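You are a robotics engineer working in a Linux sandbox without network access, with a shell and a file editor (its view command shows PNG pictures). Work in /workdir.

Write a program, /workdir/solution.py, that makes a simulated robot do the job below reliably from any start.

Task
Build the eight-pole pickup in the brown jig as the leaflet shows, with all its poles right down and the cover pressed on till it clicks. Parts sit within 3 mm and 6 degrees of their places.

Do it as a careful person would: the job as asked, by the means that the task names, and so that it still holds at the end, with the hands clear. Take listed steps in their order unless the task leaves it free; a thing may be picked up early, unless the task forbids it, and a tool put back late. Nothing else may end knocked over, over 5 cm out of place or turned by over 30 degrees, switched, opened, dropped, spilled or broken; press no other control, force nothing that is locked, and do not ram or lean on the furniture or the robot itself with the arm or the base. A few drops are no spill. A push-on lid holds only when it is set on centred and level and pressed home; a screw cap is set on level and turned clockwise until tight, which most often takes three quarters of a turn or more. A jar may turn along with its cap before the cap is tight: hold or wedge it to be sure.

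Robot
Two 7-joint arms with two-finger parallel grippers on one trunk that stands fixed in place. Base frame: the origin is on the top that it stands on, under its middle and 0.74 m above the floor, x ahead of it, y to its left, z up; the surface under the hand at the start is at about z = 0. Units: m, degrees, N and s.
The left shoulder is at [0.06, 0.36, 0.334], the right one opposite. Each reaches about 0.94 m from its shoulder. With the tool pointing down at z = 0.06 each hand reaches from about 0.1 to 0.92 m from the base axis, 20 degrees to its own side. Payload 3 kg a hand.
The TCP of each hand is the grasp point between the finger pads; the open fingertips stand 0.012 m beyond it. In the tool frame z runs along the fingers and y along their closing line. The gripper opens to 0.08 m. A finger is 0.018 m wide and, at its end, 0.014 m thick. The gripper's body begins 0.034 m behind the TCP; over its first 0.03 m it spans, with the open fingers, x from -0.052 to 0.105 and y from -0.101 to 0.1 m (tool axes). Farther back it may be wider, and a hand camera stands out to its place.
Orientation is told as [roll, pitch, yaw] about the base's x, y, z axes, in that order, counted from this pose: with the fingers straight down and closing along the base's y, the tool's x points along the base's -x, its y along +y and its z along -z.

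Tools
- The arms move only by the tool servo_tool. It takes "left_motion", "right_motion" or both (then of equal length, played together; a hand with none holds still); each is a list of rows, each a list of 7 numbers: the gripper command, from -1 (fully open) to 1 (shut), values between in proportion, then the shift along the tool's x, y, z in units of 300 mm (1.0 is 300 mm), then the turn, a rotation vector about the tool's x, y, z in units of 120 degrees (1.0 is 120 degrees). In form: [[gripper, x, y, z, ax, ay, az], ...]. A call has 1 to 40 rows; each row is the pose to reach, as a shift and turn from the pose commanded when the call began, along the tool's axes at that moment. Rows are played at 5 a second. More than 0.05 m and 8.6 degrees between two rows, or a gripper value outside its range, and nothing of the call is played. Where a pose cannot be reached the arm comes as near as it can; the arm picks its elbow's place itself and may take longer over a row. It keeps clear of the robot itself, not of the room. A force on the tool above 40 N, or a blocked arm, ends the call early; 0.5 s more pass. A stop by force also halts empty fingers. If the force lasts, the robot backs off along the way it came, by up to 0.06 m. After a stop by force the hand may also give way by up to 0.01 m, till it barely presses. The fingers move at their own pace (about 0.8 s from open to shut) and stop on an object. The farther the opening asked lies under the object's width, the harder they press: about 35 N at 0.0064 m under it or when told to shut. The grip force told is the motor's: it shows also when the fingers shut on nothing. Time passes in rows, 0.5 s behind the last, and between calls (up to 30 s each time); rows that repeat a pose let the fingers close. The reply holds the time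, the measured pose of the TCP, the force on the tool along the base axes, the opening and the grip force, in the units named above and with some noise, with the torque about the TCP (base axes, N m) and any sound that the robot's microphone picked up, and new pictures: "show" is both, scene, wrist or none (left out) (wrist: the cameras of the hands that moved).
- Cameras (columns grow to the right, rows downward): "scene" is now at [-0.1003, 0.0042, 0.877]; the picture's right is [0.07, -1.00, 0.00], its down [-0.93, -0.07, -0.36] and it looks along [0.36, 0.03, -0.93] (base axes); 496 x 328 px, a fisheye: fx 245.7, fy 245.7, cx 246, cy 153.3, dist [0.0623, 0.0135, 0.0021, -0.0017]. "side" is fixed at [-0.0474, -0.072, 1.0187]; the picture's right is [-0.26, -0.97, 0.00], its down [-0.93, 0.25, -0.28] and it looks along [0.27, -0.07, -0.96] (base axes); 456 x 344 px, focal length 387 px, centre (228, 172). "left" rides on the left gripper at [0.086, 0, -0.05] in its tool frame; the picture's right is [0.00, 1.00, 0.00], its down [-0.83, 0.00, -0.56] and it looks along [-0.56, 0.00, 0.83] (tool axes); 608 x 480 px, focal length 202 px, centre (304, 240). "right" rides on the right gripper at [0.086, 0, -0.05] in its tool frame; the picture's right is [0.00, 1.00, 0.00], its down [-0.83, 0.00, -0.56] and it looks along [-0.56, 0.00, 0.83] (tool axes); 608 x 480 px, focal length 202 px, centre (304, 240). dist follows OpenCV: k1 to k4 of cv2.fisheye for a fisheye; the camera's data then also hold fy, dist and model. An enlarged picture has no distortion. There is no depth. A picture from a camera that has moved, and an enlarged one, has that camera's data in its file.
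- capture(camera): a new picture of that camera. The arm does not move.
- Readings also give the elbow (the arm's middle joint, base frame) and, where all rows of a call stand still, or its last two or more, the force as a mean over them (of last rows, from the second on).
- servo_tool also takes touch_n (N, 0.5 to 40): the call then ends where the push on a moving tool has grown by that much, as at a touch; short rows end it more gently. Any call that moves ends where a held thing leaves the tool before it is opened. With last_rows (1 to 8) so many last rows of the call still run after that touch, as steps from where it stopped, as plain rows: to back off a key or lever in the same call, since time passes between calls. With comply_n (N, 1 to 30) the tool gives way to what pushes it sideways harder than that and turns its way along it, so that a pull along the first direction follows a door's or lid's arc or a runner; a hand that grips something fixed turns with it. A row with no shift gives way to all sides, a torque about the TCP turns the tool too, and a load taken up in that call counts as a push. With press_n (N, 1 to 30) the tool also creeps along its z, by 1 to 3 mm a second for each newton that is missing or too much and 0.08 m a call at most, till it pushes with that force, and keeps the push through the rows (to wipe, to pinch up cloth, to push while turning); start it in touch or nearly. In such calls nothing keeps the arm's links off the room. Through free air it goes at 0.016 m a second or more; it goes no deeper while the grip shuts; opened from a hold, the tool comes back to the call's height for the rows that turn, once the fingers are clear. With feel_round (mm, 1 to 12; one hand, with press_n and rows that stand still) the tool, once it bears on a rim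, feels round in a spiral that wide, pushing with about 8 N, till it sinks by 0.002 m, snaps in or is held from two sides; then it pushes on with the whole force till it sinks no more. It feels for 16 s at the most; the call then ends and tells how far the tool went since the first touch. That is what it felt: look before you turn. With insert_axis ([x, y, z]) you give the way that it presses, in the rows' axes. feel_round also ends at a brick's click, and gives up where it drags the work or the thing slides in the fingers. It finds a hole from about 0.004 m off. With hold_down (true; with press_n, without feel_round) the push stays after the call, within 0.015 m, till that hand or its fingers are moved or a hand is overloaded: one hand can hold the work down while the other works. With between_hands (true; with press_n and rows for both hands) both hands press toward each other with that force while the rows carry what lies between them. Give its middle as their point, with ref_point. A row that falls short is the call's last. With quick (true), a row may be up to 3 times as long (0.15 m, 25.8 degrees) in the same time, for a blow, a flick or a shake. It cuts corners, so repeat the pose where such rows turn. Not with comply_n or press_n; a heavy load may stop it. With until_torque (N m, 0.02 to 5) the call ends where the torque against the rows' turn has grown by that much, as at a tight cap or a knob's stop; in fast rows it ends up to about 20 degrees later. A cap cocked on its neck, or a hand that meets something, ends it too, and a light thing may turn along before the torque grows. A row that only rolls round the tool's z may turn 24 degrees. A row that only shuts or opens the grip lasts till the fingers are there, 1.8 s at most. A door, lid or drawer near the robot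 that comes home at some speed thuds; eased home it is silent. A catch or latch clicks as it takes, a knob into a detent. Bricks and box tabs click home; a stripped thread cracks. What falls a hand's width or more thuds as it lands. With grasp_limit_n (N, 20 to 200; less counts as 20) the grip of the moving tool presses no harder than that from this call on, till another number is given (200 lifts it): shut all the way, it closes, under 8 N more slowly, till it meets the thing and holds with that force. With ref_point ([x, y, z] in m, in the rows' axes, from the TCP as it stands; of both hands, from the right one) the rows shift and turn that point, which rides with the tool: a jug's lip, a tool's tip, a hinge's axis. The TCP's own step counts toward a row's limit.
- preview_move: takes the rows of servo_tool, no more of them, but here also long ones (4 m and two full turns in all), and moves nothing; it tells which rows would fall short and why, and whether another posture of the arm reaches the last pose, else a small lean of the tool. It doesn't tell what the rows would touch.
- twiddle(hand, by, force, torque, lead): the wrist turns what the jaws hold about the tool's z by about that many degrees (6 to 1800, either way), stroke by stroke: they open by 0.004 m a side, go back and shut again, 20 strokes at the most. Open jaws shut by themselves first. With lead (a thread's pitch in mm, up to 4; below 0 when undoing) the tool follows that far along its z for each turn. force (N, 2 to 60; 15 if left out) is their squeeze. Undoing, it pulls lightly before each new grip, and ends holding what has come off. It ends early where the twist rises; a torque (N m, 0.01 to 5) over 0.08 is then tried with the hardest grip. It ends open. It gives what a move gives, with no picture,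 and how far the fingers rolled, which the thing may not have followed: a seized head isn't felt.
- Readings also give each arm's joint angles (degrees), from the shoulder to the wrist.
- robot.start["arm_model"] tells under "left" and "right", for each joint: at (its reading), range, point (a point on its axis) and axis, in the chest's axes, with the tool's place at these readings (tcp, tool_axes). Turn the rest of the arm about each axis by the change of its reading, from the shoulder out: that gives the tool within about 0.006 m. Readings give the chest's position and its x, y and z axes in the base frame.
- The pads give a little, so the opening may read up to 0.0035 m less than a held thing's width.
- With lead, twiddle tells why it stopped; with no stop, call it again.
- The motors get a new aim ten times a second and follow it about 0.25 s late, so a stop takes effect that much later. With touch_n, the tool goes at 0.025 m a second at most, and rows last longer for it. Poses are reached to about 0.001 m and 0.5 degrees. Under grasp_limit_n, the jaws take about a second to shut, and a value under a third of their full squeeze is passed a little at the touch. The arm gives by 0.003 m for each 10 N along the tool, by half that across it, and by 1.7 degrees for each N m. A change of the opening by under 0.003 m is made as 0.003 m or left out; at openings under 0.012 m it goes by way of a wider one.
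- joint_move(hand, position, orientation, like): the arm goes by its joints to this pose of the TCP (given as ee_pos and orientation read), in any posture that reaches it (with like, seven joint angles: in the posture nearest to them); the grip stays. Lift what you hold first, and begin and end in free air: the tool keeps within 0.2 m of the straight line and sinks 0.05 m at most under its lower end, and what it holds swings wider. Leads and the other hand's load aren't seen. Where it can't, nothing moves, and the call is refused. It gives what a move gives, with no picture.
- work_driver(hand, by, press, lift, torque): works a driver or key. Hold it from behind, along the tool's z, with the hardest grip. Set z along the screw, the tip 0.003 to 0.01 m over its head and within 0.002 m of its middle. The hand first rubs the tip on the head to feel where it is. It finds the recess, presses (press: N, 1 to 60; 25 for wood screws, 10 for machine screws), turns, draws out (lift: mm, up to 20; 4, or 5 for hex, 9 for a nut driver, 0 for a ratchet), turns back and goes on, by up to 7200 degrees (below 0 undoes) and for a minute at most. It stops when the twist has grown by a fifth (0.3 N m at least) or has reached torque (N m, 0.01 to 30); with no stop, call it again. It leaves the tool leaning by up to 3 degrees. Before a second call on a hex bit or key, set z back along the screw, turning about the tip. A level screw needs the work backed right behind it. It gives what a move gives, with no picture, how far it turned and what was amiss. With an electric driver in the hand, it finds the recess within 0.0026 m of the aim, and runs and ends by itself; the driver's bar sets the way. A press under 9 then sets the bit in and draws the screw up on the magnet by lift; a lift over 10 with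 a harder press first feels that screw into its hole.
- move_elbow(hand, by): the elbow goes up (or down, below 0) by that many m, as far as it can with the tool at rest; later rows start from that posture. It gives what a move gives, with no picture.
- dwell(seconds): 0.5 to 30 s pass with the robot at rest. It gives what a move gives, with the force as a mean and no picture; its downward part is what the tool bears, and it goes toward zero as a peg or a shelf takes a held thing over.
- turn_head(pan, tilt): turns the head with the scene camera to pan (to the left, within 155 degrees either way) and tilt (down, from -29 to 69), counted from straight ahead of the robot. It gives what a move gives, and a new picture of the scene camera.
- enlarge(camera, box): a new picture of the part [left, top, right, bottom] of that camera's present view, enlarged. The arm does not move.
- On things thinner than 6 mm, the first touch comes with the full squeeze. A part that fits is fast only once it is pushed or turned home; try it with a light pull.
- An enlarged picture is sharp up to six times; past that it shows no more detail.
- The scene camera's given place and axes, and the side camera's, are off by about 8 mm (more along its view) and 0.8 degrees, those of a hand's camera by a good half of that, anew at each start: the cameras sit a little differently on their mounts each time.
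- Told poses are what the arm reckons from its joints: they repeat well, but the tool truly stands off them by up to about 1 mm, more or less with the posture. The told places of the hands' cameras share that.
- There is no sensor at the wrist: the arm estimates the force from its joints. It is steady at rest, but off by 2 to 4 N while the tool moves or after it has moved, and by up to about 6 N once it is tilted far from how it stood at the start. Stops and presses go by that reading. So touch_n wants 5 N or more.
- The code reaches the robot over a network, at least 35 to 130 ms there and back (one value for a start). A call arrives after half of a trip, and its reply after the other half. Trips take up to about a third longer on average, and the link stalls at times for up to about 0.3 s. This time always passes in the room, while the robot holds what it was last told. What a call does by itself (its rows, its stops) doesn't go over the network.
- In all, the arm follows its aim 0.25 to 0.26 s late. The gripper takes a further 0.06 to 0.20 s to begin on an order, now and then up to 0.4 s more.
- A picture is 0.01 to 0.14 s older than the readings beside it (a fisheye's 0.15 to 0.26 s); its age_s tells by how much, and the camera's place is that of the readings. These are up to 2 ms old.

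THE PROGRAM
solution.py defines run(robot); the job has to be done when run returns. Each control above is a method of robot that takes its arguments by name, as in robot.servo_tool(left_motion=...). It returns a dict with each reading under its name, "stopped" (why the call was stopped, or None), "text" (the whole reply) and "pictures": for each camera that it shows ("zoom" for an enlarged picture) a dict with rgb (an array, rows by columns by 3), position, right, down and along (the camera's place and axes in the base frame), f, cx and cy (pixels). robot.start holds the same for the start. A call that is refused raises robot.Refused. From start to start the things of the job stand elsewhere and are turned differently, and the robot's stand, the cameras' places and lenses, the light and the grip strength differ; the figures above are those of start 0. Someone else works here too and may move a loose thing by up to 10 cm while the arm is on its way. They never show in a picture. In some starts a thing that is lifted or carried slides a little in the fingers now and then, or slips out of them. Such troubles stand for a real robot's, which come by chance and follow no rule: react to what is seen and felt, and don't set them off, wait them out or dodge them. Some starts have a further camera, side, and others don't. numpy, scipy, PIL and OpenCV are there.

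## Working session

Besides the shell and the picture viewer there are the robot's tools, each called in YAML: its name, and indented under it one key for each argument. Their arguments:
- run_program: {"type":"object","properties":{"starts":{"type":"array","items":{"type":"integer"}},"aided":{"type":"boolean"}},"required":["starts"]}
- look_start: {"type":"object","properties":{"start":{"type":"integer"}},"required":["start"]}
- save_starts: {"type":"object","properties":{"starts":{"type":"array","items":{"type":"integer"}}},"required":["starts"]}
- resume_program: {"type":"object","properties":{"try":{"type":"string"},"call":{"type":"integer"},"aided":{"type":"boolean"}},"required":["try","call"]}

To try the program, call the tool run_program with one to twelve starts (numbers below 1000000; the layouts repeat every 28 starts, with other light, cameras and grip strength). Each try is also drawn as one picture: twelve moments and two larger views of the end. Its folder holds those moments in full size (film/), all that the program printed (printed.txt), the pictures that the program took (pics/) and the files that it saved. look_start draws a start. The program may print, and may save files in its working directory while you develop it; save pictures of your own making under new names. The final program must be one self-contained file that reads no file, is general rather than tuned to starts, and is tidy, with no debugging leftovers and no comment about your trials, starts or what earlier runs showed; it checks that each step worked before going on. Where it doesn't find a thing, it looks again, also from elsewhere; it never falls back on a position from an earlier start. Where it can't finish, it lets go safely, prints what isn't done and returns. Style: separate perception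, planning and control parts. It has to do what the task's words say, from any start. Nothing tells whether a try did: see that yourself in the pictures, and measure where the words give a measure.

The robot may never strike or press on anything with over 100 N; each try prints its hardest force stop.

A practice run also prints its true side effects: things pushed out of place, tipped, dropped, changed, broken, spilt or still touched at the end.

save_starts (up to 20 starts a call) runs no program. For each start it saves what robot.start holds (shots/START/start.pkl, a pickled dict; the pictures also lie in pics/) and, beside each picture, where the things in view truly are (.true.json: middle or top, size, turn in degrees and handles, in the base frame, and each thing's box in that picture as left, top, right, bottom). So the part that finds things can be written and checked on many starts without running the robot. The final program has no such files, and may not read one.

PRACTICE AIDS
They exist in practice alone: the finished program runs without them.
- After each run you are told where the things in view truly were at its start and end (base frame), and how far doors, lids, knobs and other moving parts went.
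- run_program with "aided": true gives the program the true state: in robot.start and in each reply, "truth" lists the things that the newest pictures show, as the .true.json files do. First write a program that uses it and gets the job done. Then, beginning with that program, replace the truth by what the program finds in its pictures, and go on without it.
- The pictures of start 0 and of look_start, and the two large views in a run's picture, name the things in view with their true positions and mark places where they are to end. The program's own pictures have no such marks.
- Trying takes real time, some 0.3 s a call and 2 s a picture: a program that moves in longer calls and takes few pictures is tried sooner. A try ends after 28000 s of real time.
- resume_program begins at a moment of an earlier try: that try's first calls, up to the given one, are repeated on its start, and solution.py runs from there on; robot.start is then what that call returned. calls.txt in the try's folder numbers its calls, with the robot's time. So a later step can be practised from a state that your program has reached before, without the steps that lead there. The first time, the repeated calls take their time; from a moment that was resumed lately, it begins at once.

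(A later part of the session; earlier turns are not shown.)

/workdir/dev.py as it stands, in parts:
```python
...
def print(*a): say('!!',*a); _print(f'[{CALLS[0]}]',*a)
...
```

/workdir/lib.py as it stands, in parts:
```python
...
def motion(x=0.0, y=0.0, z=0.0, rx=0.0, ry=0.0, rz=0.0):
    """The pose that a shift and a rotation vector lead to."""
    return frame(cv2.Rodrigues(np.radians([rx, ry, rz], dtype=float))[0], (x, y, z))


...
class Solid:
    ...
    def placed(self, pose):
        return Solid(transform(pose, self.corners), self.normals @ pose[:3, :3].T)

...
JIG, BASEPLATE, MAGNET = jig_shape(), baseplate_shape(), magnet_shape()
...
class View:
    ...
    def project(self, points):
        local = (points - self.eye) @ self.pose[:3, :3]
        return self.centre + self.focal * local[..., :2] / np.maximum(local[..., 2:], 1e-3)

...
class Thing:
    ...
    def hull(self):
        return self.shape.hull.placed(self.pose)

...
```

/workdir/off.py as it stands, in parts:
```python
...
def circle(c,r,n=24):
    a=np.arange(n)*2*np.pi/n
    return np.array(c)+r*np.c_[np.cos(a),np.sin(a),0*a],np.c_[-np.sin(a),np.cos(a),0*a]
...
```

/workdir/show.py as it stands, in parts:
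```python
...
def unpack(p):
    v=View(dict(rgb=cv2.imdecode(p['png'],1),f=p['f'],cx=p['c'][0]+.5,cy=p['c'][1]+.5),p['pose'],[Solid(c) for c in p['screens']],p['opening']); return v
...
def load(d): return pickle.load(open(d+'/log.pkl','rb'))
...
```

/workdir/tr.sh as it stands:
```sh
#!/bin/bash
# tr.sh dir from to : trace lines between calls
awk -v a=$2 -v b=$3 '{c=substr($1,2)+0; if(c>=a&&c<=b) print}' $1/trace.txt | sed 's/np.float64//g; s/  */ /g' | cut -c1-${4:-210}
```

run_program:
  starts: [19,24,26,20,13,17]
  aided: true

```text
start 19: the program ran to its end; ended at 151 s after 119 calls; force stops 0; side effects: none; picture: runs/024_start19/film.png
truly, at the start (base frame, m): brass baseplate middle [0.193, -0.14, 0.009], turned -91.0 degrees; flat ceramic magnet middle [0.206, -0.289, 0.003], turned 87.0 degrees; wound copper coil middle [0.261, -0.351, 0.006], turned 99.0 degrees; wound copper coil middle [0.403, -0.065, 0.006], turned -62.0 degrees; steel pole piece middle [0.236, -0.068, 0.012], turned 19.0 degrees; steel pole piece middle [0.18, -0.015, 0.012], turned 62.0 degrees; steel pole piece middle [0.072, -0.193, 0.012], turned -178.0 degrees; steel pole piece middle [0.387, -0.408, 0.012], turned -62.0 degrees; steel pole piece middle [0.451, -0.165, 0.012], turned -96.0 degrees; cream pickup cover middle [0.307, -0.033, 0.008], turned 3.0 degrees; pickup leaflet middle [0.586, -0.141, 0.133], turned -89.0 degrees; carton leaflet middle [0.504, -0.72, 0.133], turned -90.0 degrees; boxed tuner set middle [0.3, -0.575, 0.017], turned -90.0 degrees; boxed pickup middle [0.225, -0.46, 0.018], turned 0.0 degrees; boxed knob set middle [0.3, -0.7, 0.015], turned -90.0 degrees; hardware leaflet middle [0.614, 0.38, 0.133],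 turned -90.0 degrees
truly, at the end (base frame, m): brass baseplate middle [0.326, -0.196, 0.023], turned -90.0 degrees; flat ceramic magnet middle [0.206, -0.289, 0.003], turned 87.0 degrees; wound copper coil middle [0.261, -0.351, 0.006], turned 99.0 degrees; wound copper coil middle [0.403, -0.065, 0.006], turned -62.0 degrees; steel pole piece middle [0.236, -0.068, 0.012], turned 19.0 degrees; steel pole piece middle [0.18, -0.015, 0.012], turned 62.0 degrees; steel pole piece middle [0.072, -0.193, 0.012], turned -178.0 degrees; steel pole piece middle [0.279, -0.223, 0.012], turned -38.0 degrees; steel pole piece middle [0.387, -0.408, 0.012], turned -62.0 degrees; steel pole piece middle [0.451, -0.165, 0.012], turned -96.0 degrees; steel pole piece middle [0.218, -0.353, 0.012], turned 35.0 degrees; steel pole piece middle [0.259, -0.193, 0.012], turned 65.0 degrees; cream pickup cover middle [0.326, -0.196, 0.029], turned -90.0 degrees; pickup leaflet middle [0.586, -0.141, 0.133], turned -89.0 degrees; boxed pickup middle [0.225, -0.46, 0.018], turned 0.0 degrees; boxed tuner set middle [0.3, -0.575, 0.017], turned -90.0 degrees
truly, parts that move: brown shipping carton left top flap turns from 90 (shut) to 0 (open) degrees: 0 at the start, 0 to 0 on the way, 0 at the end; brown shipping carton back top flap turns from 90 (shut) to 0 (open) degrees: 0 at the start, 0 to 0 on the way, 0 at the end
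mode (2.5, 0, 0, 0, 0, 0) hold [ 0.  0. 16.  0. -0.  0.]
1 rel [ 3.21  0.61 -1.3   0.18  0.51 -0.16] z0 0.1 F [-5.  10.7 29.5] False
0.8 rel [ 3.14  1.11 -1.19  0.05  0.15  0.21] z0 1.11 F [-3.   7.4 27.9] False
0.6 rel [-0.14  0.08  0.13  0.1  -0.05  0.02] z0 1.23 F [-1.4  5.8 18.3] True

start 24: the program ran to its end; ended at 122 s after 98 calls; force stops 0; side effects: none; picture: runs/024_start24/film.png
truly, at the start (base frame, m): brass baseplate middle [0.221, -0.083, 0.009], turned -100.0 degrees; flat ceramic magnet middle [0.226, -0.255, 0.003], turned 83.0 degrees; wound copper coil middle [0.104, -0.159, 0.006], turned -156.0 degrees; wound copper coil middle [0.317, -0.334, 0.006], turned 31.0 degrees; steel pole piece middle [0.372, -0.119, 0.012], turned -89.0 degrees; steel pole piece middle [0.275, -0.19, 0.012], turned 24.0 degrees; steel pole piece middle [0.422, -0.124, 0.012], turned -84.0 degrees; steel pole piece middle [0.361, -0.272, 0.012], turned -38.0 degrees; steel pole piece middle [0.22, -0.168, 0.012], turned 28.0 degrees; cream pickup cover middle [0.353, -0.046, 0.008], turned -10.0 degrees; pickup leaflet middle [0.57, -0.203, 0.133], turned -86.0 degrees; boxed tuner set middle [0.3, -0.575, 0.017], turned -90.0 degrees; carton leaflet middle [0.504, -0.72, 0.133], turned -90.0 degrees; boxed pickup middle [0.225, -0.46, 0.018], turned 0.0 degrees; boxed knob set middle [0.3, -0.7, 0.015], turned -90.0 degrees; brown shipping carton left top flap middle [0.2, -0.6, 0.008], turned to 0.0 degrees (shut 90.0, open 0.0)
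truly, at the end (base frame, m): brass baseplate middle [0.324, -0.196, 0.023], turned -90.0 degrees; flat ceramic magnet middle [0.226, -0.255, 0.003], turned 83.0 degrees; wound copper coil middle [0.104, -0.159, 0.006], turned -156.0 degrees; wound copper coil middle [0.317, -0.334, 0.006], turned 31.0 degrees; steel pole piece middle [0.372, -0.119, 0.012], turned -89.0 degrees; steel pole piece middle [0.275, -0.19, 0.012], turned 24.0 degrees; steel pole piece middle [0.178, -0.171, 0.012], turned -33.0 degrees; steel pole piece middle [0.196, -0.238, 0.012], turned -88.0 degrees; steel pole piece middle [0.422, -0.124, 0.012], turned -84.0 degrees; steel pole piece middle [0.121, -0.224, 0.012], turned -180.0 degrees; steel pole piece middle [0.361, -0.272, 0.012], turned -38.0 degrees; steel pole piece middle [0.22, -0.168, 0.012], turned 28.0 degrees; cream pickup cover middle [0.324, -0.196, 0.029], turned -90.0 degrees; pickup leaflet middle [0.57, -0.203, 0.133], turned -86.0 degrees; boxed pickup middle [0.225, -0.46, 0.018], turned 0.0 degrees; boxed tuner set middle [0.3, -0.575, 0.017], turned -90.0 degrees
truly, parts that move: brown shipping carton left top flap turns from 90 (shut) to 0 (open) degrees: 0 at the start, 0 to 0 on the way, 0 at the end; brown shipping carton front top flap turns from 90 (shut) to 0 (open) degrees: 0 at the start, 0 to 0 on the way, 0 at the end; brown shipping carton back top flap turns from 90 (shut) to 0 (open) degrees: 0 at the start, 0 to 0 on the way, 0 at the end
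mode (0, 2.2, 0, 0, 0, 0) hold [ 0.  0. 16.  0. -0.  0.]
1 rel [ 1.89  3.4   1.24  0.34  0.07 -0.11] z0 1.94 F [-6.2 12.8 28.5] False
0.8 rel [ 0.15  0.56  0.54  0.14  0.18 -0.28] z0 2.14 F [-8.7  9.3 20.5] True

start 26: the program ran to its end; ended at 205 s after 168 calls; force stops 0; side effects: none; picture: runs/024_start26/film.png
truly, at the start (base frame, m): brass baseplate middle [0.097, -0.164, 0.009], turned 144.0 degrees; flat ceramic magnet middle [0.241, -0.293, 0.003], turned -107.0 degrees; wound copper coil middle [0.285, -0.363, 0.006], turned 90.0 degrees; wound copper coil middle [0.428, -0.094, 0.006], turned -102.0 degrees; steel pole piece middle [0.279, -0.138, 0.012], turned -100.0 degrees; steel pole piece middle [0.371, -0.23, 0.012], turned 146.0 degrees; steel pole piece middle [0.262, -0.175, 0.012], turned 115.0 degrees; steel pole piece middle [0.359, -0.383, 0.012], turned -55.0 degrees; steel pole piece middle [0.293, -0.109, 0.012], turned -42.0 degrees; steel pole piece middle [0.306, -0.272, 0.012], turned -137.0 degrees; cream pickup cover middle [0.359, -0.067, 0.008], turned 89.0 degrees; pickup leaflet middle [0.579, -0.15, 0.133], turned -90.0 degrees; carton leaflet middle [0.504, -0.72, 0.133], turned -90.0 degrees; boxed tuner set middle [0.3, -0.575, 0.017], turned -90.0 degrees; boxed pickup middle [0.225, -0.46, 0.018], turned 0.0 degrees; hardware leaflet middle [0.614, 0.38, 0.133], turned -90.0 degrees
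truly, at the end (base frame, m): brass baseplate middle [0.324, -0.196, 0.023], turned -90.0 degrees; flat ceramic magnet middle [0.241, -0.293, 0.003], turned -107.0 degrees; wound copper coil middle [0.285, -0.363, 0.006], turned 90.0 degrees; wound copper coil middle [0.428, -0.094, 0.006], turned -102.0 degrees; steel pole piece middle [0.182, -0.205, 0.012], turned 70.0 degrees; steel pole piece middle [0.279, -0.138, 0.012], turned -100.0 degrees; steel pole piece middle [0.371, -0.23, 0.012], turned 146.0 degrees; steel pole piece middle [0.262, -0.175, 0.012], turned 115.0 degrees; steel pole piece middle [0.359, -0.383, 0.012], turned -55.0 degrees; steel pole piece middle [0.293, -0.109, 0.012], turned -42.0 degrees; steel pole piece middle [0.306, -0.272, 0.012], turned -137.0 degrees; steel pole piece middle [0.236, -0.078, 0.012], turned -124.0 degrees; cream pickup cover middle [0.324, -0.196, 0.029], turned 90.0 degrees; pickup leaflet middle [0.579, -0.15, 0.133], turned -90.0 degrees; boxed pickup middle [0.225, -0.46, 0.018], turned 0.0 degrees; boxed tuner set middle [0.3, -0.575, 0.017], turned -90.0 degrees
truly, parts that move: brown shipping carton left top flap turns from 90 (shut) to 0 (open) degrees: 0 at the start, 0 to 0 on the way, 0 at the end; brown shipping carton back top flap turns from 90 (shut) to 0 (open) degrees: 0 at the start, 0 to 0 on the way, 0 at the end
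mode (0, 0, 0, 0, 0, 3.0) hold [ 0.  0. 16.  0. -0.  0.]
1 rel [ 0.34  0.79  0.9  -0.13 -0.19  3.07] z0 1.4 F [-5.6 12.4 29.3] False
0.8 rel [ 0.81  0.44  0.8   0.08 -0.29  2.23] z0 1.3 F [-5.1 12.  28.8] False
0.6 rel [ 0.44  1.07  0.5   0.07 -0.29  1.64] z0 1.1 F [-5.1 13.1 27.2] False
0.45 rel [ 0.49  1.11  0.4  -0.12 -0.39  1.36] z0 1.0 F [-5.5 13.3 30.6] False
0.3 rel [ 0.22  0.63  0.7  -0.03 -0.39  0.88] z0 1.1 F [-4.7 11.5 26.6] False
0.15 rel [-0.47  0.62 -0.5  -0.03 -0.29  0.4 ] z0 1.1 F [-7.  15.2 28.6] True

start 20: the program ran to its end; ended at 118 s after 93 calls; force stops 0; side effects: none; picture: runs/024_start20/film.png
truly, at the start (base frame, m): brass baseplate middle [0.101, -0.139, 0.009], turned 22.0 degrees; flat ceramic magnet middle [0.185, -0.139, 0.003], turned 108.0 degrees; wound copper coil middle [0.199, -0.314, 0.006], turned -5.0 degrees; wound copper coil middle [0.431, -0.117, 0.006], turned -75.0 degrees; steel pole piece middle [0.319, -0.312, 0.012], turned -151.0 degrees; steel pole piece middle [0.374, -0.115, 0.012], turned 71.0 degrees; steel pole piece middle [0.266, -0.185, 0.012], turned -46.0 degrees; steel pole piece middle [0.349, -0.39, 0.012], turned -110.0 degrees; steel pole piece middle [0.331, -0.275, 0.012], turned -49.0 degrees; steel pole piece middle [0.366, -0.327, 0.012], turned -10.0 degrees; steel pole piece middle [0.372, -0.205, 0.012], turned -163.0 degrees; steel pole piece middle [0.4, -0.018, 0.012], turned 103.0 degrees; cream pickup cover middle [0.289, -0.068, 0.008], turned 128.0 degrees; pickup leaflet middle [0.579, -0.15, 0.133], turned -90.0 degrees; boxed tuner set middle [0.3, -0.575, 0.017], turned -90.0 degrees; boxed pickup middle [0.225, -0.46, 0.018], turned 0.0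 degrees
truly, at the end (base frame, m): brass baseplate middle [0.326, -0.196, 0.023], turned 90.0 degrees; flat ceramic magnet middle [0.185, -0.139, 0.003], turned 108.0 degrees; wound copper coil middle [0.199, -0.314, 0.006], turned -5.0 degrees; wound copper coil middle [0.431, -0.117, 0.006], turned -75.0 degrees; steel pole piece middle [0.319, -0.312, 0.012], turned -151.0 degrees; steel pole piece middle [0.374, -0.115, 0.012], turned 71.0 degrees; steel pole piece middle [0.266, -0.185, 0.012], turned -46.0 degrees; steel pole piece middle [0.349, -0.39, 0.012], turned -110.0 degrees; steel pole piece middle [0.331, -0.275, 0.012], turned -49.0 degrees; steel pole piece middle [0.366, -0.327, 0.012], turned -10.0 degrees; steel pole piece middle [0.372, -0.205, 0.012], turned -163.0 degrees; steel pole piece middle [0.4, -0.018, 0.012], turned 103.0 degrees; cream pickup cover middle [0.326, -0.196, 0.029], turned 90.0 degrees; pickup leaflet middle [0.579, -0.15, 0.133], turned -90.0 degrees; boxed pickup middle [0.225, -0.46, 0.018], turned 0.0 degrees; boxed tuner set middle [0.3, -0.575, 0.017], turned -90.0 degrees
truly, parts that move: brown shipping carton back top flap turns from 90 (shut) to 0 (open) degrees: 0 at the start, 0 to 0 on the way, 0 at the end
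mode (-2.5, 0, 0, 0, 0, 0) hold [ 0.  0. 16.  0. -0.  0.]
1 rel [-0.46  0.58 -0.31 -0.14 -0.17  0.  ] z0 1.3 F [-5.  10.5 30.6] True

start 13: the program ran to its end; ended at 150 s after 122 calls; force stops 0; side effects: none; picture: runs/024_start13/film.png
truly, at the start (base frame, m): brass baseplate middle [0.148, -0.087, 0.009], turned 75.0 degrees; flat ceramic magnet middle [0.358, -0.394, 0.003], turned -147.0 degrees; wound copper coil middle [0.255, -0.395, 0.006], turned -16.0 degrees; wound copper coil middle [0.132, -0.226, 0.006], turned 88.0 degrees; steel pole piece middle [0.262, -0.089, 0.012], turned 25.0 degrees; steel pole piece middle [0.188, -0.299, 0.012], turned 5.0 degrees; steel pole piece middle [0.227, -0.147, 0.012], turned 129.0 degrees; steel pole piece middle [0.223, -0.314, 0.012], turned -30.0 degrees; steel pole piece middle [0.365, -0.273, 0.012], turned 15.0 degrees; steel pole piece middle [0.258, -0.143, 0.012], turned -168.0 degrees; steel pole piece middle [0.431, -0.082, 0.012], turned -48.0 degrees; steel pole piece middle [0.185, -0.204, 0.012], turned -9.0 degrees; cream pickup cover middle [0.351, -0.067, 0.008], turned 130.0 degrees; pickup leaflet middle [0.571, -0.204, 0.133], turned -92.0 degrees; boxed pickup middle [0.225, -0.46, 0.018], turned 0.0 degrees; boxed tuner set middle [0.3, -0.575, 0.017], turned -90.0 degrees
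truly, at the end (base frame, m): brass baseplate middle [0.324, -0.196, 0.023], turned 90.0 degrees; flat ceramic magnet middle [0.358, -0.394, 0.003], turned -147.0 degrees; wound copper coil middle [0.255, -0.395, 0.006], turned -16.0 degrees; wound copper coil middle [0.132, -0.226, 0.006], turned 88.0 degrees; steel pole piece middle [0.262, -0.089, 0.012], turned 25.0 degrees; steel pole piece middle [0.188, -0.299, 0.012], turned 5.0 degrees; steel pole piece middle [0.227, -0.147, 0.012], turned 129.0 degrees; steel pole piece middle [0.223, -0.314, 0.012], turned -30.0 degrees; steel pole piece middle [0.365, -0.273, 0.012], turned 15.0 degrees; steel pole piece middle [0.258, -0.143, 0.012], turned -168.0 degrees; steel pole piece middle [0.431, -0.082, 0.012], turned -48.0 degrees; steel pole piece middle [0.185, -0.204, 0.012], turned -9.0 degrees; cream pickup cover middle [0.324, -0.196, 0.029], turned 89.0 degrees; pickup leaflet middle [0.571, -0.204, 0.133], turned -92.0 degrees; boxed pickup middle [0.225, -0.46, 0.018], turned 0.0 degrees; boxed tuner set middle [0.3, -0.575, 0.017], turned -90.0 degrees
truly, parts that move: brown shipping carton back top flap turns from 90 (shut) to 0 (open) degrees: 0 at the start, 0 to 0 on the way, 0 at the end
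mode (0, 0, 0, 0, 0, -3.0) hold [ 0.  0. 16.  0. -0.  0.]
1 rel [ 0.49  0.49  0.9  -0.02  0.01 -3.14] z0 1.4 F [-4.3  8.4 28.8] False
0.8 rel [ 0.48  0.53  0.8  -0.12 -0.09 -2.36] z0 1.2 F [-4.6 12.2 30.9] False
0.6 rel [ 0.42  0.56  0.9  -0.12 -0.09 -2.01] z0 1.2 F [-6.2 11.9 29.5] False
0.45 rel [-0.62 -0.07 -0.3  -0.12 -0.09 -1.38] z0 1.2 F [-6.9 17.1 28.6] True

start 17: the program ran to its end; ended at 122 s after 94 calls; force stops 0; side effects: none; picture: runs/024_start17/film.png
truly, at the start (base frame, m): brass baseplate middle [0.237, -0.213, 0.009], turned 54.0 degrees; flat ceramic magnet middle [0.193, -0.381, 0.003], turned -49.0 degrees; wound copper coil middle [0.125, -0.156, 0.006], turned 109.0 degrees; wound copper coil middle [0.438, -0.143, 0.006], turned -124.0 degrees; steel pole piece middle [0.364, -0.296, 0.012], turned -16.0 degrees; steel pole piece middle [0.256, -0.291, 0.012], turned -104.0 degrees; steel pole piece middle [0.381, -0.141, 0.012], turned 31.0 degrees; steel pole piece middle [0.371, -0.214, 0.012], turned 123.0 degrees; steel pole piece middle [0.303, -0.369, 0.012], turned 164.0 degrees; steel pole piece middle [0.372, -0.25, 0.012], turned -27.0 degrees; steel pole piece middle [0.236, -0.098, 0.012], turned -97.0 degrees; steel pole piece middle [0.311, -0.301, 0.012], turned -129.0 degrees; cream pickup cover middle [0.294, -0.033, 0.008], turned 0.0 degrees; boxed pickup middle [0.225, -0.46, 0.018], turned 0.0 degrees; pickup leaflet middle [0.588, -0.145, 0.133], turned -91.0 degrees; boxed tuner set middle [0.3, -0.575, 0.017], turned -90.0 degrees
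truly, at the end (base frame, m): brass baseplate middle [0.325, -0.196, 0.023], turned 90.0 degrees; flat ceramic magnet middle [0.193, -0.381, 0.003], turned -49.0 degrees; wound copper coil middle [0.125, -0.156, 0.006], turned 109.0 degrees; wound copper coil middle [0.438, -0.143, 0.006], turned -124.0 degrees; steel pole piece middle [0.364, -0.296, 0.012], turned -16.0 degrees; steel pole piece middle [0.256, -0.291, 0.012], turned -104.0 degrees; steel pole piece middle [0.381, -0.141, 0.012], turned 31.0 degrees; steel pole piece middle [0.371, -0.214, 0.012], turned 123.0 degrees; steel pole piece middle [0.303, -0.369, 0.012], turned 164.0 degrees; steel pole piece middle [0.372, -0.25, 0.012], turned -27.0 degrees; steel pole piece middle [0.236, -0.098, 0.012], turned -97.0 degrees; steel pole piece middle [0.311, -0.301, 0.012], turned -129.0 degrees; cream pickup cover middle [0.325, -0.196, 0.029], turned -90.0 degrees; pickup leaflet middle [0.588, -0.145, 0.133], turned -91.0 degrees; boxed pickup middle [0.225, -0.46, 0.018], turned 0.0 degrees; boxed tuner set middle [0.3, -0.575, 0.017], turned -90.0 degrees
truly, parts that move: brown shipping carton left top flap turns from 90 (shut) to 0 (open) degrees: 0 at the start, 0 to 0 on the way, 0 at the end; brown shipping carton back top flap turns from 90 (shut) to 0 (open) degrees: 0 at the start, 0 to 0 on the way, 0 at the end
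mode (0, 0, 0, 0, 0, 0) hold [ 0.  0. 16.  0. -0.  0.]
1 rel [-0.07  0.53 -0.3   0.07  0.06  0.35] z0 0.9 F [-7.  13.6 28.6] True
```

```bash
cd /workdir && grep SURVEY runs/022_start22/trace.txt | tail -3 | cut -c1-330; grep SURVEY runs/022_start21/trace.txt | tail -2 | cut -c1-330; ./tr.sh runs/022_start22 55 66; ./tr.sh runs/022_start22 135 157 170 | grep -v jump
```

```text
[642] SURVEY True (325.30,-195.09,-0.01) yaw 90.21 tilt [0.01 0.02] [('rack', 427.0, -250.0, 5.0, 0.72), ('box', 226.0, -460.0, 18.0, 0.49), ('box', 301.0, -575.0, 17.0, 0.51), ('leaflet', 505.0, -720.0, 133.0, 0.69), ('leaflet', 598.0, -112.0, 133.0, 0.65)]
[678] SURVEY True (325.30,-195.09,-0.01) yaw 90.21 tilt [0.01 0.02] [('rack', 427.0, -250.0, 5.0, 0.63), ('box', 226.0, -461.0, 18.0, 0.49), ('box', 301.0, -576.0, 17.0, 0.62), ('leaflet', 505.0, -721.0, 133.0, 0.47), ('leaflet', 597.0, -116.0, 133.0, 0.58)]
[714] SURVEY True (325.30,-195.09,-0.01) yaw 90.21 tilt [0.01 0.02] [('rack', 427.0, -250.0, 5.0, 0.82), ('box', 225.0, -460.0, 18.0, 0.48), ('box', 300.0, -575.0, 17.0, 0.53), ('leaflet', 597.0, -108.0, 133.0, 0.58), ('leaflet', 505.0, -722.0, 133.0, 0.5)]
[265] SURVEY True (324.52,-295.40,0.00) yaw 90.03 tilt [0. 0.] [('cover', 236.0, -189.0, 8.0, 0.58), ('coil', 438.0, -207.0, 6.0, 0.7), ('coil', 218.0, -380.0, 6.0, 0.67), ('magnet', 339.0, -431.0, 3.0, 0.72), ('pole', 280.0, -428.0, 12.0, 0.65), ('pole', 277.0, -459.0, 12.0, 0.63), ('pole', 347.0, -376.0, 12.0, 0.63), ('pole', 
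[301] SURVEY True (324.52,-295.40,0.00) yaw 90.03 tilt [0. 0.] [('cover', 236.0, -189.0, 8.0, 0.75), ('coil', 438.0, -207.0, 6.0, 0.76), ('coil', 218.0, -380.0, 6.0, 0.74), ('magnet', 339.0, -431.0, 3.0, 0.76), ('pole', 188.0, -264.0, 12.0, 0.73), ('pole', 280.0, -429.0, 12.0, 0.69), ('pole', 347.0, -376.0, 12.0, 0.67), ('pole',
[55] l follow t=67 [165.8 -73. 35.5 -27.3 10. -0.1] err [0.33 0.4 0.61] F [-1.9 0. 1.6] w 57.8 
[56] l follow t=68 [165.9 -73.5 15.1 -27.3 10. -0.1] err [ 0.43 -0.1 0.22] F [-1.8 0.1 1.4] w 57.8 {'touch_n': 8.0} 
[57] l follow t=70 [165.9 -73.5 15.1 -27.3 10. -0.1] err [ 0.38 -0.09 0.2 ] F [-1.8 0. 1.6] w 46.6 
[58] fit baseplate sup 0.56 n 349 moved [-0.6 -0.09 -0.04 -0.07 0.13 0.03] f 484
[59] l follow t=72 [165.6 -72.9 55.9 -27.4 9.9 -0.2] err [0.08 0.5 0.66] F [-1.5 1.1 -0.8] w 11.0 NO stopped in row 5 (left hand): the held thing left the tool; the commanded pose is now the measured one 
[60] l follow t=74 [165.6 -73. 55.8 -27.4 9.9 -0.2] err [ 0. -0.1 -0.1] F [-1.6 1.1 -0.7] w 0.0 
[61] l follow t=75 [165.6 -73. 55.8 -27.4 9.9 -0.2] err [ 0. -0.1 -0.1] F [-1.5 1.1 -0.8] w 0.0 
[62] l follow t=77 [165.6 -73. 55.8 -27.4 9.9 -0.2] err [ 0. -0.1 -0.1] F [-1.5 1.1 -0.7] w 0.0 
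[63] l follow t=78 [165.6 -73. 55.8 -27.4 9.9 -0.2] err [ 0. -0.1 -0.1] F [-1.5 1.1 -0.8] w 0.0 
[64] l follow t=81 [165.6 -73. 55.8 -27.4 9.9 -0.2] err [ 0. -0.1 -0.1] F [-1.4 1. -0.8] w 57.7 
[65] l follow t=82 [165.5 -73. 80.7 -27.4 9.9 -0.2] err [-0.14 -0.18 -0.08] F [-2.4 -0.4 -0.8] w 57.7 
[66] l follow t=84 [165.4 -73.7 105.3 -27.3 9.9 -0.2] err [-0.1 -0.7 -0.4] F [-1.4 0.2 -0.4] w 57.7 
[66] !! Setback: the baseplate has slipped.
[135] l follow t=167 [ 168.3 -238.6 22.7 -138.5 -10.1 0. ] err [-0.11 0.58 -0.19] F [-1.5 -0.1 1.2] w 22.6 
[136] l follow t=168 [ 168.4 -238.6 16.4 -138.5 -10.1 0. ] err [-0.01 0.58 -0.28] F [-1.7 1.4 2.4] w 22.6 {'touch_n': 8.0} 
[137] l follow t=171 [ 168.3 -238.6 16.4 -138.5 -10.1 0. ] err [-0.11 0.44 -0.21] F [-1.7 1.4 2.4] w 10.8 
[138] fit magnet sup 0.45 n 57 moved [ 1.5 0.3 -0.41 -0.02 0.08 0.07] f 1212
[139] l follow t=173 [ 168.8 -239.2 57.6 -138.5 -10. 0. ] err [ 0.39 -0.16 0.14] F [-1.9 1.1 -1.4] w 10.8 
[141] l follow t=175 [ 325. -172.8 58. -90.3 -10. 0.1] err [-0.35 -0.21 0.51] F [-2.8 0.8 0.3] w 10.8 
[141] arrived q [ 80. 33. -15. 121. 35. 21. -54.] planned [ 57. 35. 6. 122. 5. 15. -33.] clear [107.]
[142] sighting jig sup 0.47 n 365 moved [-0.05 0.26 0.21 0. -0. -0.01] f 540
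[143] sighting baseplate sup 0.65 n 197 moved [-0.59 0.21 0.25 -0.95 0.03 0.08] f 789
[143] fit magnet sup 0.76 n 59 moved [-2.16 -0.29 0.75 0. 0.41 -0.05] f 789
[144] l follow t=177 [ 325. -172.8 57.9 -90.3 -10.1 0.1] err [-0.29 -0.18 0.33] F [-2.7 0.8 0.3] w 10.8 
[145] l follow t=178 [ 325. -172.8 57.9 -90.3 -10.1 0.1] err [-0.29 -0.18 0.33] F [-2.8 0.9 0.2] w 10.8 
[147] l follow t=183 [178.4 -95.1 57.3 -0.3 -10.3 0.1] err [-0.03 0.37 0.39] F [ 0.3 0.9 -0.2] w 10.8 
[148] elbow [108. 23. -28. 143. 1. 15. 81.]
[148] arrived q [108. 23. -28. 143. 1. 15. 81.] planned [ 93. 28. -16. 141. -16. 10. 95.] clear [27.]
[149] l follow t=187 [178.3 -95.9 18.9 -0.2 -10.6 -0.1] err [-0.13 -0.43 -0.6 ] F [-1.6 0.9 2. ] w 10.8 {'touch_n': 6.0} 
[150] l follow t=188 [178.6 -95.9 16.7 -0.2 -10.6 -0.1] err [ 0.17 -0.43 6.2 ] F [-0.6 0.1 -0.1] w 10.8 {'touch_n': 6.0} NO stopped in row 4 (left hand): the force on the
[151] l follow t=190 [178.6 -95.9 16.6 -0.2 -10.5 0. ] err [ 0.17 -0.43 6.1 ] F [-0.4 0.6 0.6] w 10.8 {'touch_n': 6.0} NO stopped in row 3 (left hand): the force on the t
[152] l follow t=191 [178.6 -95.9 16.6 -0.2 -10.5 0. ] err [0. 0. 0.] F [-0.5 0.3 0.1] w 18.8 
[153] l follow t=193 [178.4 -95.9 53.8 -0.2 -10.5 -0.1] err [-0.2 0. -0.56] F [-1.3 1. -1. ] w 18.8 
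[154] sighting magnet sup 0.71 n 126 moved [-1.28 -0.79 1.65 -0. 0. -0.2 ] f 988
[155] l follow t=195 [178.5 -95.9 53.7 -0.2 -10.5 0. ] err [ 0.1 0. -0.1] F [-1.2 1. -1. ] w 22.8 
[156] l follow t=196 [178.4 -95.6 54.7 -0.2 -10.5 0. ] err [-0. 0.3 0.3] F [ 0.1 0.9 -0.9] w 22.8 
[157] l follow t=197 [178.7 -95.6 80.1 -0.2 -10.5 -0.1] err [0.3 0.3 0.7] F [-0.3 0.8 -0.6] w 22.8 
[157] !! Setback: the magnet is held so that it cannot be set in.
[157] MOVE magnet ('left', 'magnet', 'seat', 0.5, '[201. -96. 15. -0. 0. -0.]', (22.8), '[ 326. -196. 35. -90. 0. -1.]')
```

```bash
cd /workdir && cat > /tmp/v1.py <<'EOF'
from show import *
ims=[]
L=load('runs/022_start21'); SS=[e for e in L if e['tag']=='survey']
print([[(n,p[:2,3].round()) for n,p in S['loose'] if n=='baseplate'] for S in SS])
for S in SS[1:3]:
    for k in range(4):
        v=unpack(S['close'][k]); im=v.rgb[:,:,::-1].copy()
        for u in v.project(BASEPLATE.hull.placed(motion(50,-128,0,rz=-91)).corners): cv2.circle(im,tuple(u.astype(int)),4,(0,0,255),-1)
        ims.append(cv2.resize(im,(608,320)))
ims+=[cv2.resize(unpack(w).rgb[:,:,::-1],(608,320)) for w in SS[1]['wide'][2:3]]
cv2.imwrite('v/a.png',np.vstack([np.hstack(ims[i:i+3]) for i in (0,3,6)]))
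EOF
./py /tmp/v1.py
```

```text
[[('baseplate', array([ 137., -127.]))], [], [], [], [], [], [], []]
```

View /workdir/v/a.png

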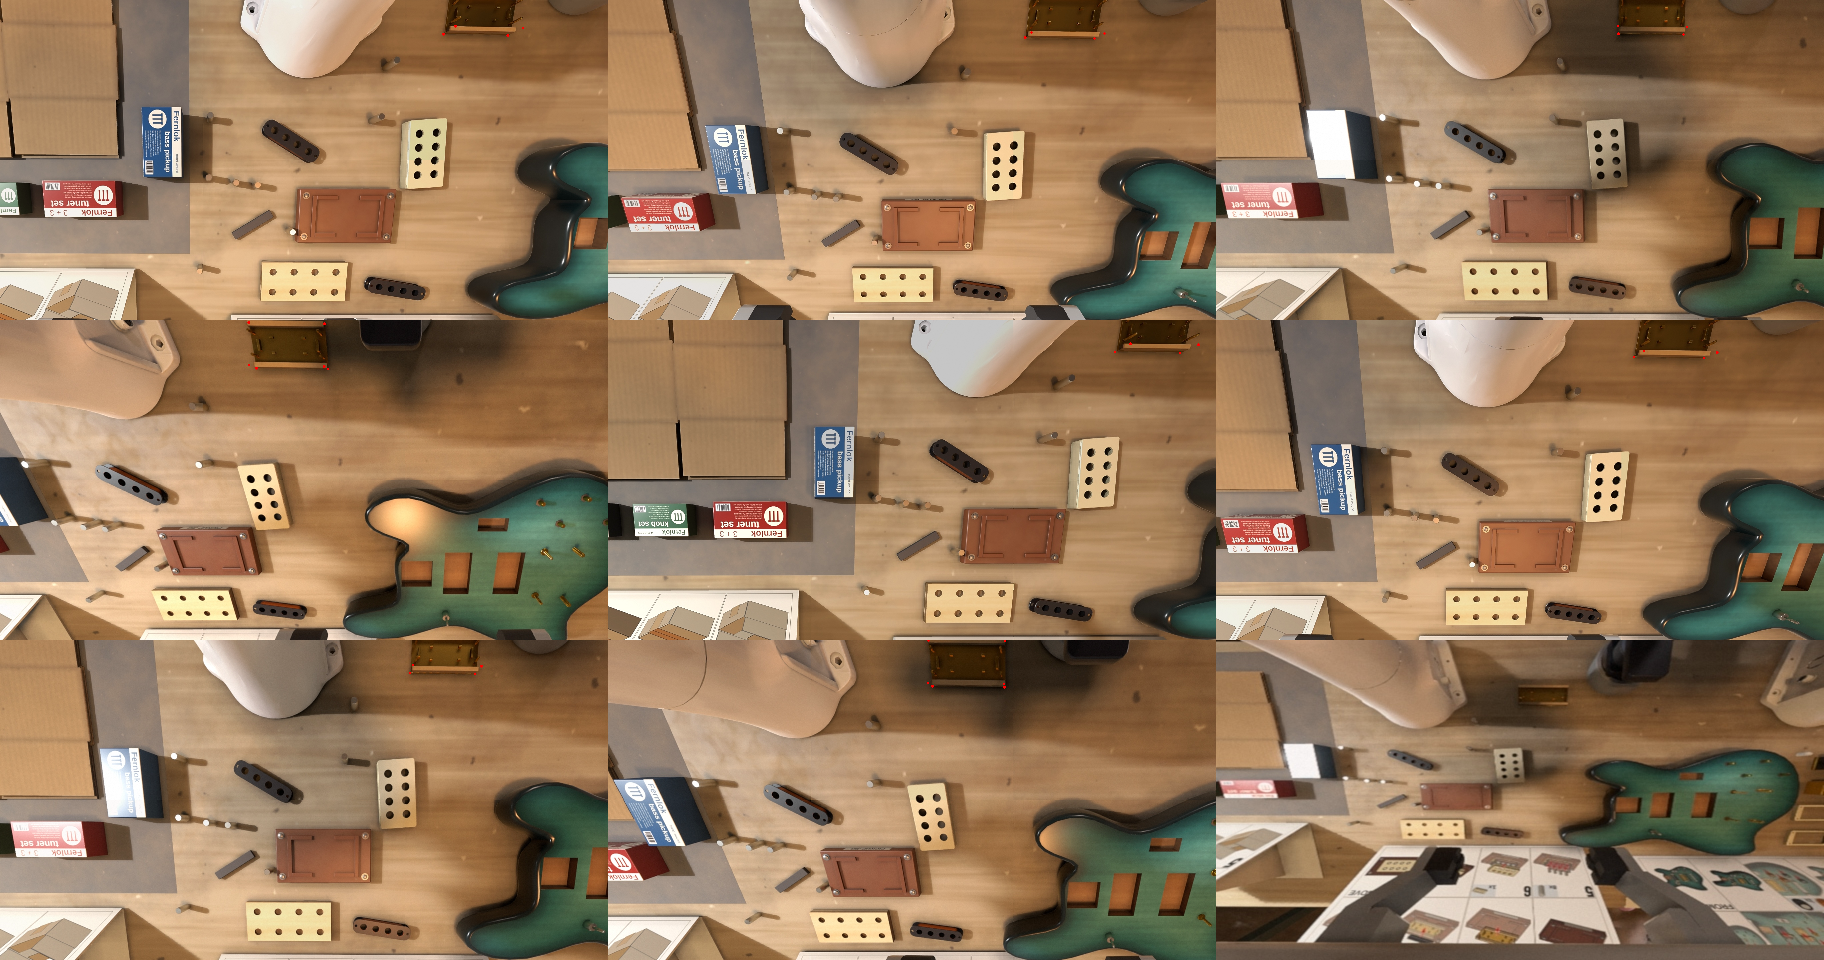

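```bash
cd /workdir && ./py show.py runs/022_start22 138 143:1 runs/020_start23 278 runs/022_start14 $(grep -B12 "does not show in the fingers" runs/022_start14/trace.txt | grep " fit pole" | sed 's/^\[\([0-9]*\)\].*/\1/' | tr '\n' ' '); grep -B16 "does not show in the fingers" runs/022_start14/trace.txt | sed 's/  */ /g' | cut -c1-170 | head -12;  grep -n -B22 "does not show in the fingers" runs/022_start14/trace.txt | grep -E "fit|MOVE"; ./tr.sh runs/022_start14 60 82 190
```

```text
[476] r follow t=614 [ 308.4 -387. 83.2 -0. 38.5 0.4] err [-0.1 0.01 -0.24] F [ 1.8 0.4 -0.4] w 8.3 {'stops so far': '1, the hardest at 40 N'}
[477] r jump t=615 [ 308. -387. 173. -0. 39. 0.] True q [-18. -11. 13. 156. -0. 73. -5.] dq 1 w 8.3 
[478] r jump t=618 [ 188. -345. 108. -71. 75. -28.] True q [ 27. 23. -43. 157. 30. 89. -4.] dq 2 w 8.0 
[479] r jump t=620 [ 309. -409. 174. -75. 40. -0.] True q [ 78. 58. -104. 159. 62. 105. -4.] dq 2 w 8.0 
[480] r jump t=621 [ 240. -395. 83. -75. 40. 0.] True q [ 74. 46. -88. 170. 71. 86. -12.] dq 2 w 8.0 
[482] r follow t=622 [ 240.4 -394.8 83.3 -74.8 39.8 0. ] err [ 0.2 0.32 -0.03] F [ 1.9 -2. 2.9] w 8.0 {'stops so far': '1, the hardest at 40 N'}
[482] arrived q [ 74. 46. -88. 170. 71. 86. -12.] planned [ 57. 42. -69. 166. 77. 76. -17.] clear [8.]
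[483] r follow t=626 [ 240.1 -395.7 38.1 -74.8 39.7 0. ] err [-0.1 -0.58 0.39] F [ 2. -1.4 2.1] w 8.0 {'touch_n': 6.0} {'stops so far': '1, the hardest at 40 N'}
[484] r follow t=628 [ 240.2 -395.6 32.3 -74.8 39.7 0. ] err [ 0. -0.48 3.59] F [ 0.8 -1.9 1.1] w 8.0 {'touch_n': 6.0} NO stopped in row 7 (right hand): the force on the 
[485] r follow t=629 [ 240. -395.6 32.3 -74.8 39.8 0. ] err [-0.2 -0.48 3.59] F [-0.4 -1.5 0.8] w 8.0 {'touch_n': 6.0} NO stopped in row 3 (right hand): the force on the 
[486] r follow t=630 [ 240. -395.6 32.2 -75.3 39.8 0. ] err [ 0. 0. -0.1] F [ 0.2 -1.8 -0.1] w 16.1 {'stops so far': '1, the hardest at 40 N'}
[487] r follow t=632 [ 240.2 -395.6 63.9 -75.3 39.8 0. ] err [ 0.2 0. -0.32] F [ 0.5 -2.2 -0.1] w 16.1 {'stops so far': '1, the hardest at 40 N'}
463-[474]   fit pole sup 0.29 n 44 moved [-3.57  0.21 -1.16  0.03 -6.11 -0.  ] f 1212
[60] sighting baseplate sup 0.76 n 404 moved [ 1.39 -1.67 -0.03 0. -0. 8.65] f 403
[60] MOVE baseplate ('left', 'baseplate', 'seat', 7.1, '[ 211. -271. 18. 87. 20. 0.]', (57.6), '[ 325. -370. 33. 90. 20. 0.]')
[61] SHORT 1 [ 211. -271. 18. 87. 20. 0.] row 1, 2, 3 (row 1: the arm would meet the robot's body; short by 0.001 m and 3.0 degrees; another posture of the arm reaches the last pose)
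[62] SHORT 1 [ 211. -271. 70. 87. 20. 0.] row 1, 2, 3 (row 1: the arm would meet the robot's body; short by 0.001 m and 3.0 degrees; another posture of the arm reaches the last pose)
[64] l follow t=80 [ 211.2 -271.5 54.3 86.7 19.9 -0. ] err [-0.11 -0.31 0.41] F [ 0.5 0.9 -0.7] w 58.0 
[64] arrived q [ 38. 47. 34. 112. -56. 16. -161.] planned [ 61. 44. 13. 114. -15. 4. -189.] clear [1.]
[65] sighting baseplate sup 0.83 n 342 moved [-0.32 -0.23 -0.18 0. -0. -0.11] f 540
[66] sighting pole sup 0.83 n 12 moved [ 0.07 0.03 0. 0. -0. -0. ] f 1212
[67] l follow t=81 [ 211.7 -272.5 35.9 86.7 19.8 0. ] err [ 0.13 -0.92 0.01] F [-1.1 -0.2 0.2] w 58.0 
[68] l follow t=82 [ 211.9 -271.3 35.4 86.7 19.8 0. ] err [ 0.33 0.28 -0.49] F [-1. -1.2 -0.4] w 58.0 
[69] l follow t=84 [ 211.5 -271.7 18.2 86.7 19.8 0. ] err [-0.06 -0.12 0.04] F [-0.6 -1.1 1.1] w 58.0 {'touch_n': 8.0} 
[70] l follow t=86 [ 211.4 -271.7 18.2 86.7 19.9 -0. ] err [-0.15 -0.09 0.03] F [-1. -1.2 1.1] w 46.0 
[71] fit baseplate sup 0.80 n 319 moved [-0.03 -0.13 -0.11 0.03 0.16 0.34] f 391
[72] l follow t=88 [ 211.8 -271.7 56.7 86.7 20. -0.1] err [ 0.25 -0.09 -1.58] F [-1.3 0. -1.6] w 0.0 NO stopped in row 4 (left hand): the held thing left the tool; the commanded pose is now 
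[73] l follow t=89 [ 211.7 -271.8 56.9 86.7 20. -0.1] err [-0.1 -0.1 0.2] F [-1.8 -0.3 -1.6] w 0.0 
[74] l follow t=91 [ 211.6 -271.8 56.9 86.7 20. -0.1] err [-0.2 -0.1 0.2] F [-2.1 -0.3 -1.7] w 0.0 
[75] l follow t=92 [ 211.6 -271.8 56.9 86.7 20. -0.1] err [-0.2 -0.1 0.2] F [-1.9 -0.3 -1.5] w 0.0 
[76] l follow t=94 [ 211.7 -271.8 56.9 86.7 20. -0.1] err [-0.1 -0.1 0.2] F [-1.8 -0.2 -1.6] w 0.0 
[77] l follow t=96 [ 211.6 -271.8 56.9 86.7 20. -0.1] err [-0.2 -0.1 0.2] F [-1.7 -0.4 -1.4] w 57.5 
[78] l follow t=97 [ 211.7 -271.7 79.1 86.7 20. -0.1] err [-0.06 -0. -0.72] F [-1.1 -0.4 -1. ] w 57.5 
[79] l follow t=98 [ 211.3 -271.5 104.7 86.7 20. -0.1] err [-0.4 0.2 0.6] F [-0.8 0.1 -1.6] w 57.5 
[79] !! Setback: the baseplate has slipped.
[80] SHORT 7 [ 280. -100. 330. 0. -0. 0.] row 1, 2, 3, 4, 5, 6, 7 (row 1: the arm would meet the robot's body; short by 0.036 m and 33.0 degrees; another posture of the arm reaches the last 
[81] SHORT 11 [ 280. -100. 330. 0. -0. 0.] row 7, 8, 9, 10, 11 (row 7: joint 2, 7 at its end (1 is at the shoulder); short by 0.012 m and 124.0 degrees; another posture of the arm reaches th
[82] l jump t=100 [ 255. -238. 134. 146. 11. 6.] True q [ 36. 32. 36. 117. -40. 29. -115.] dq 0 w 57.5 
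```

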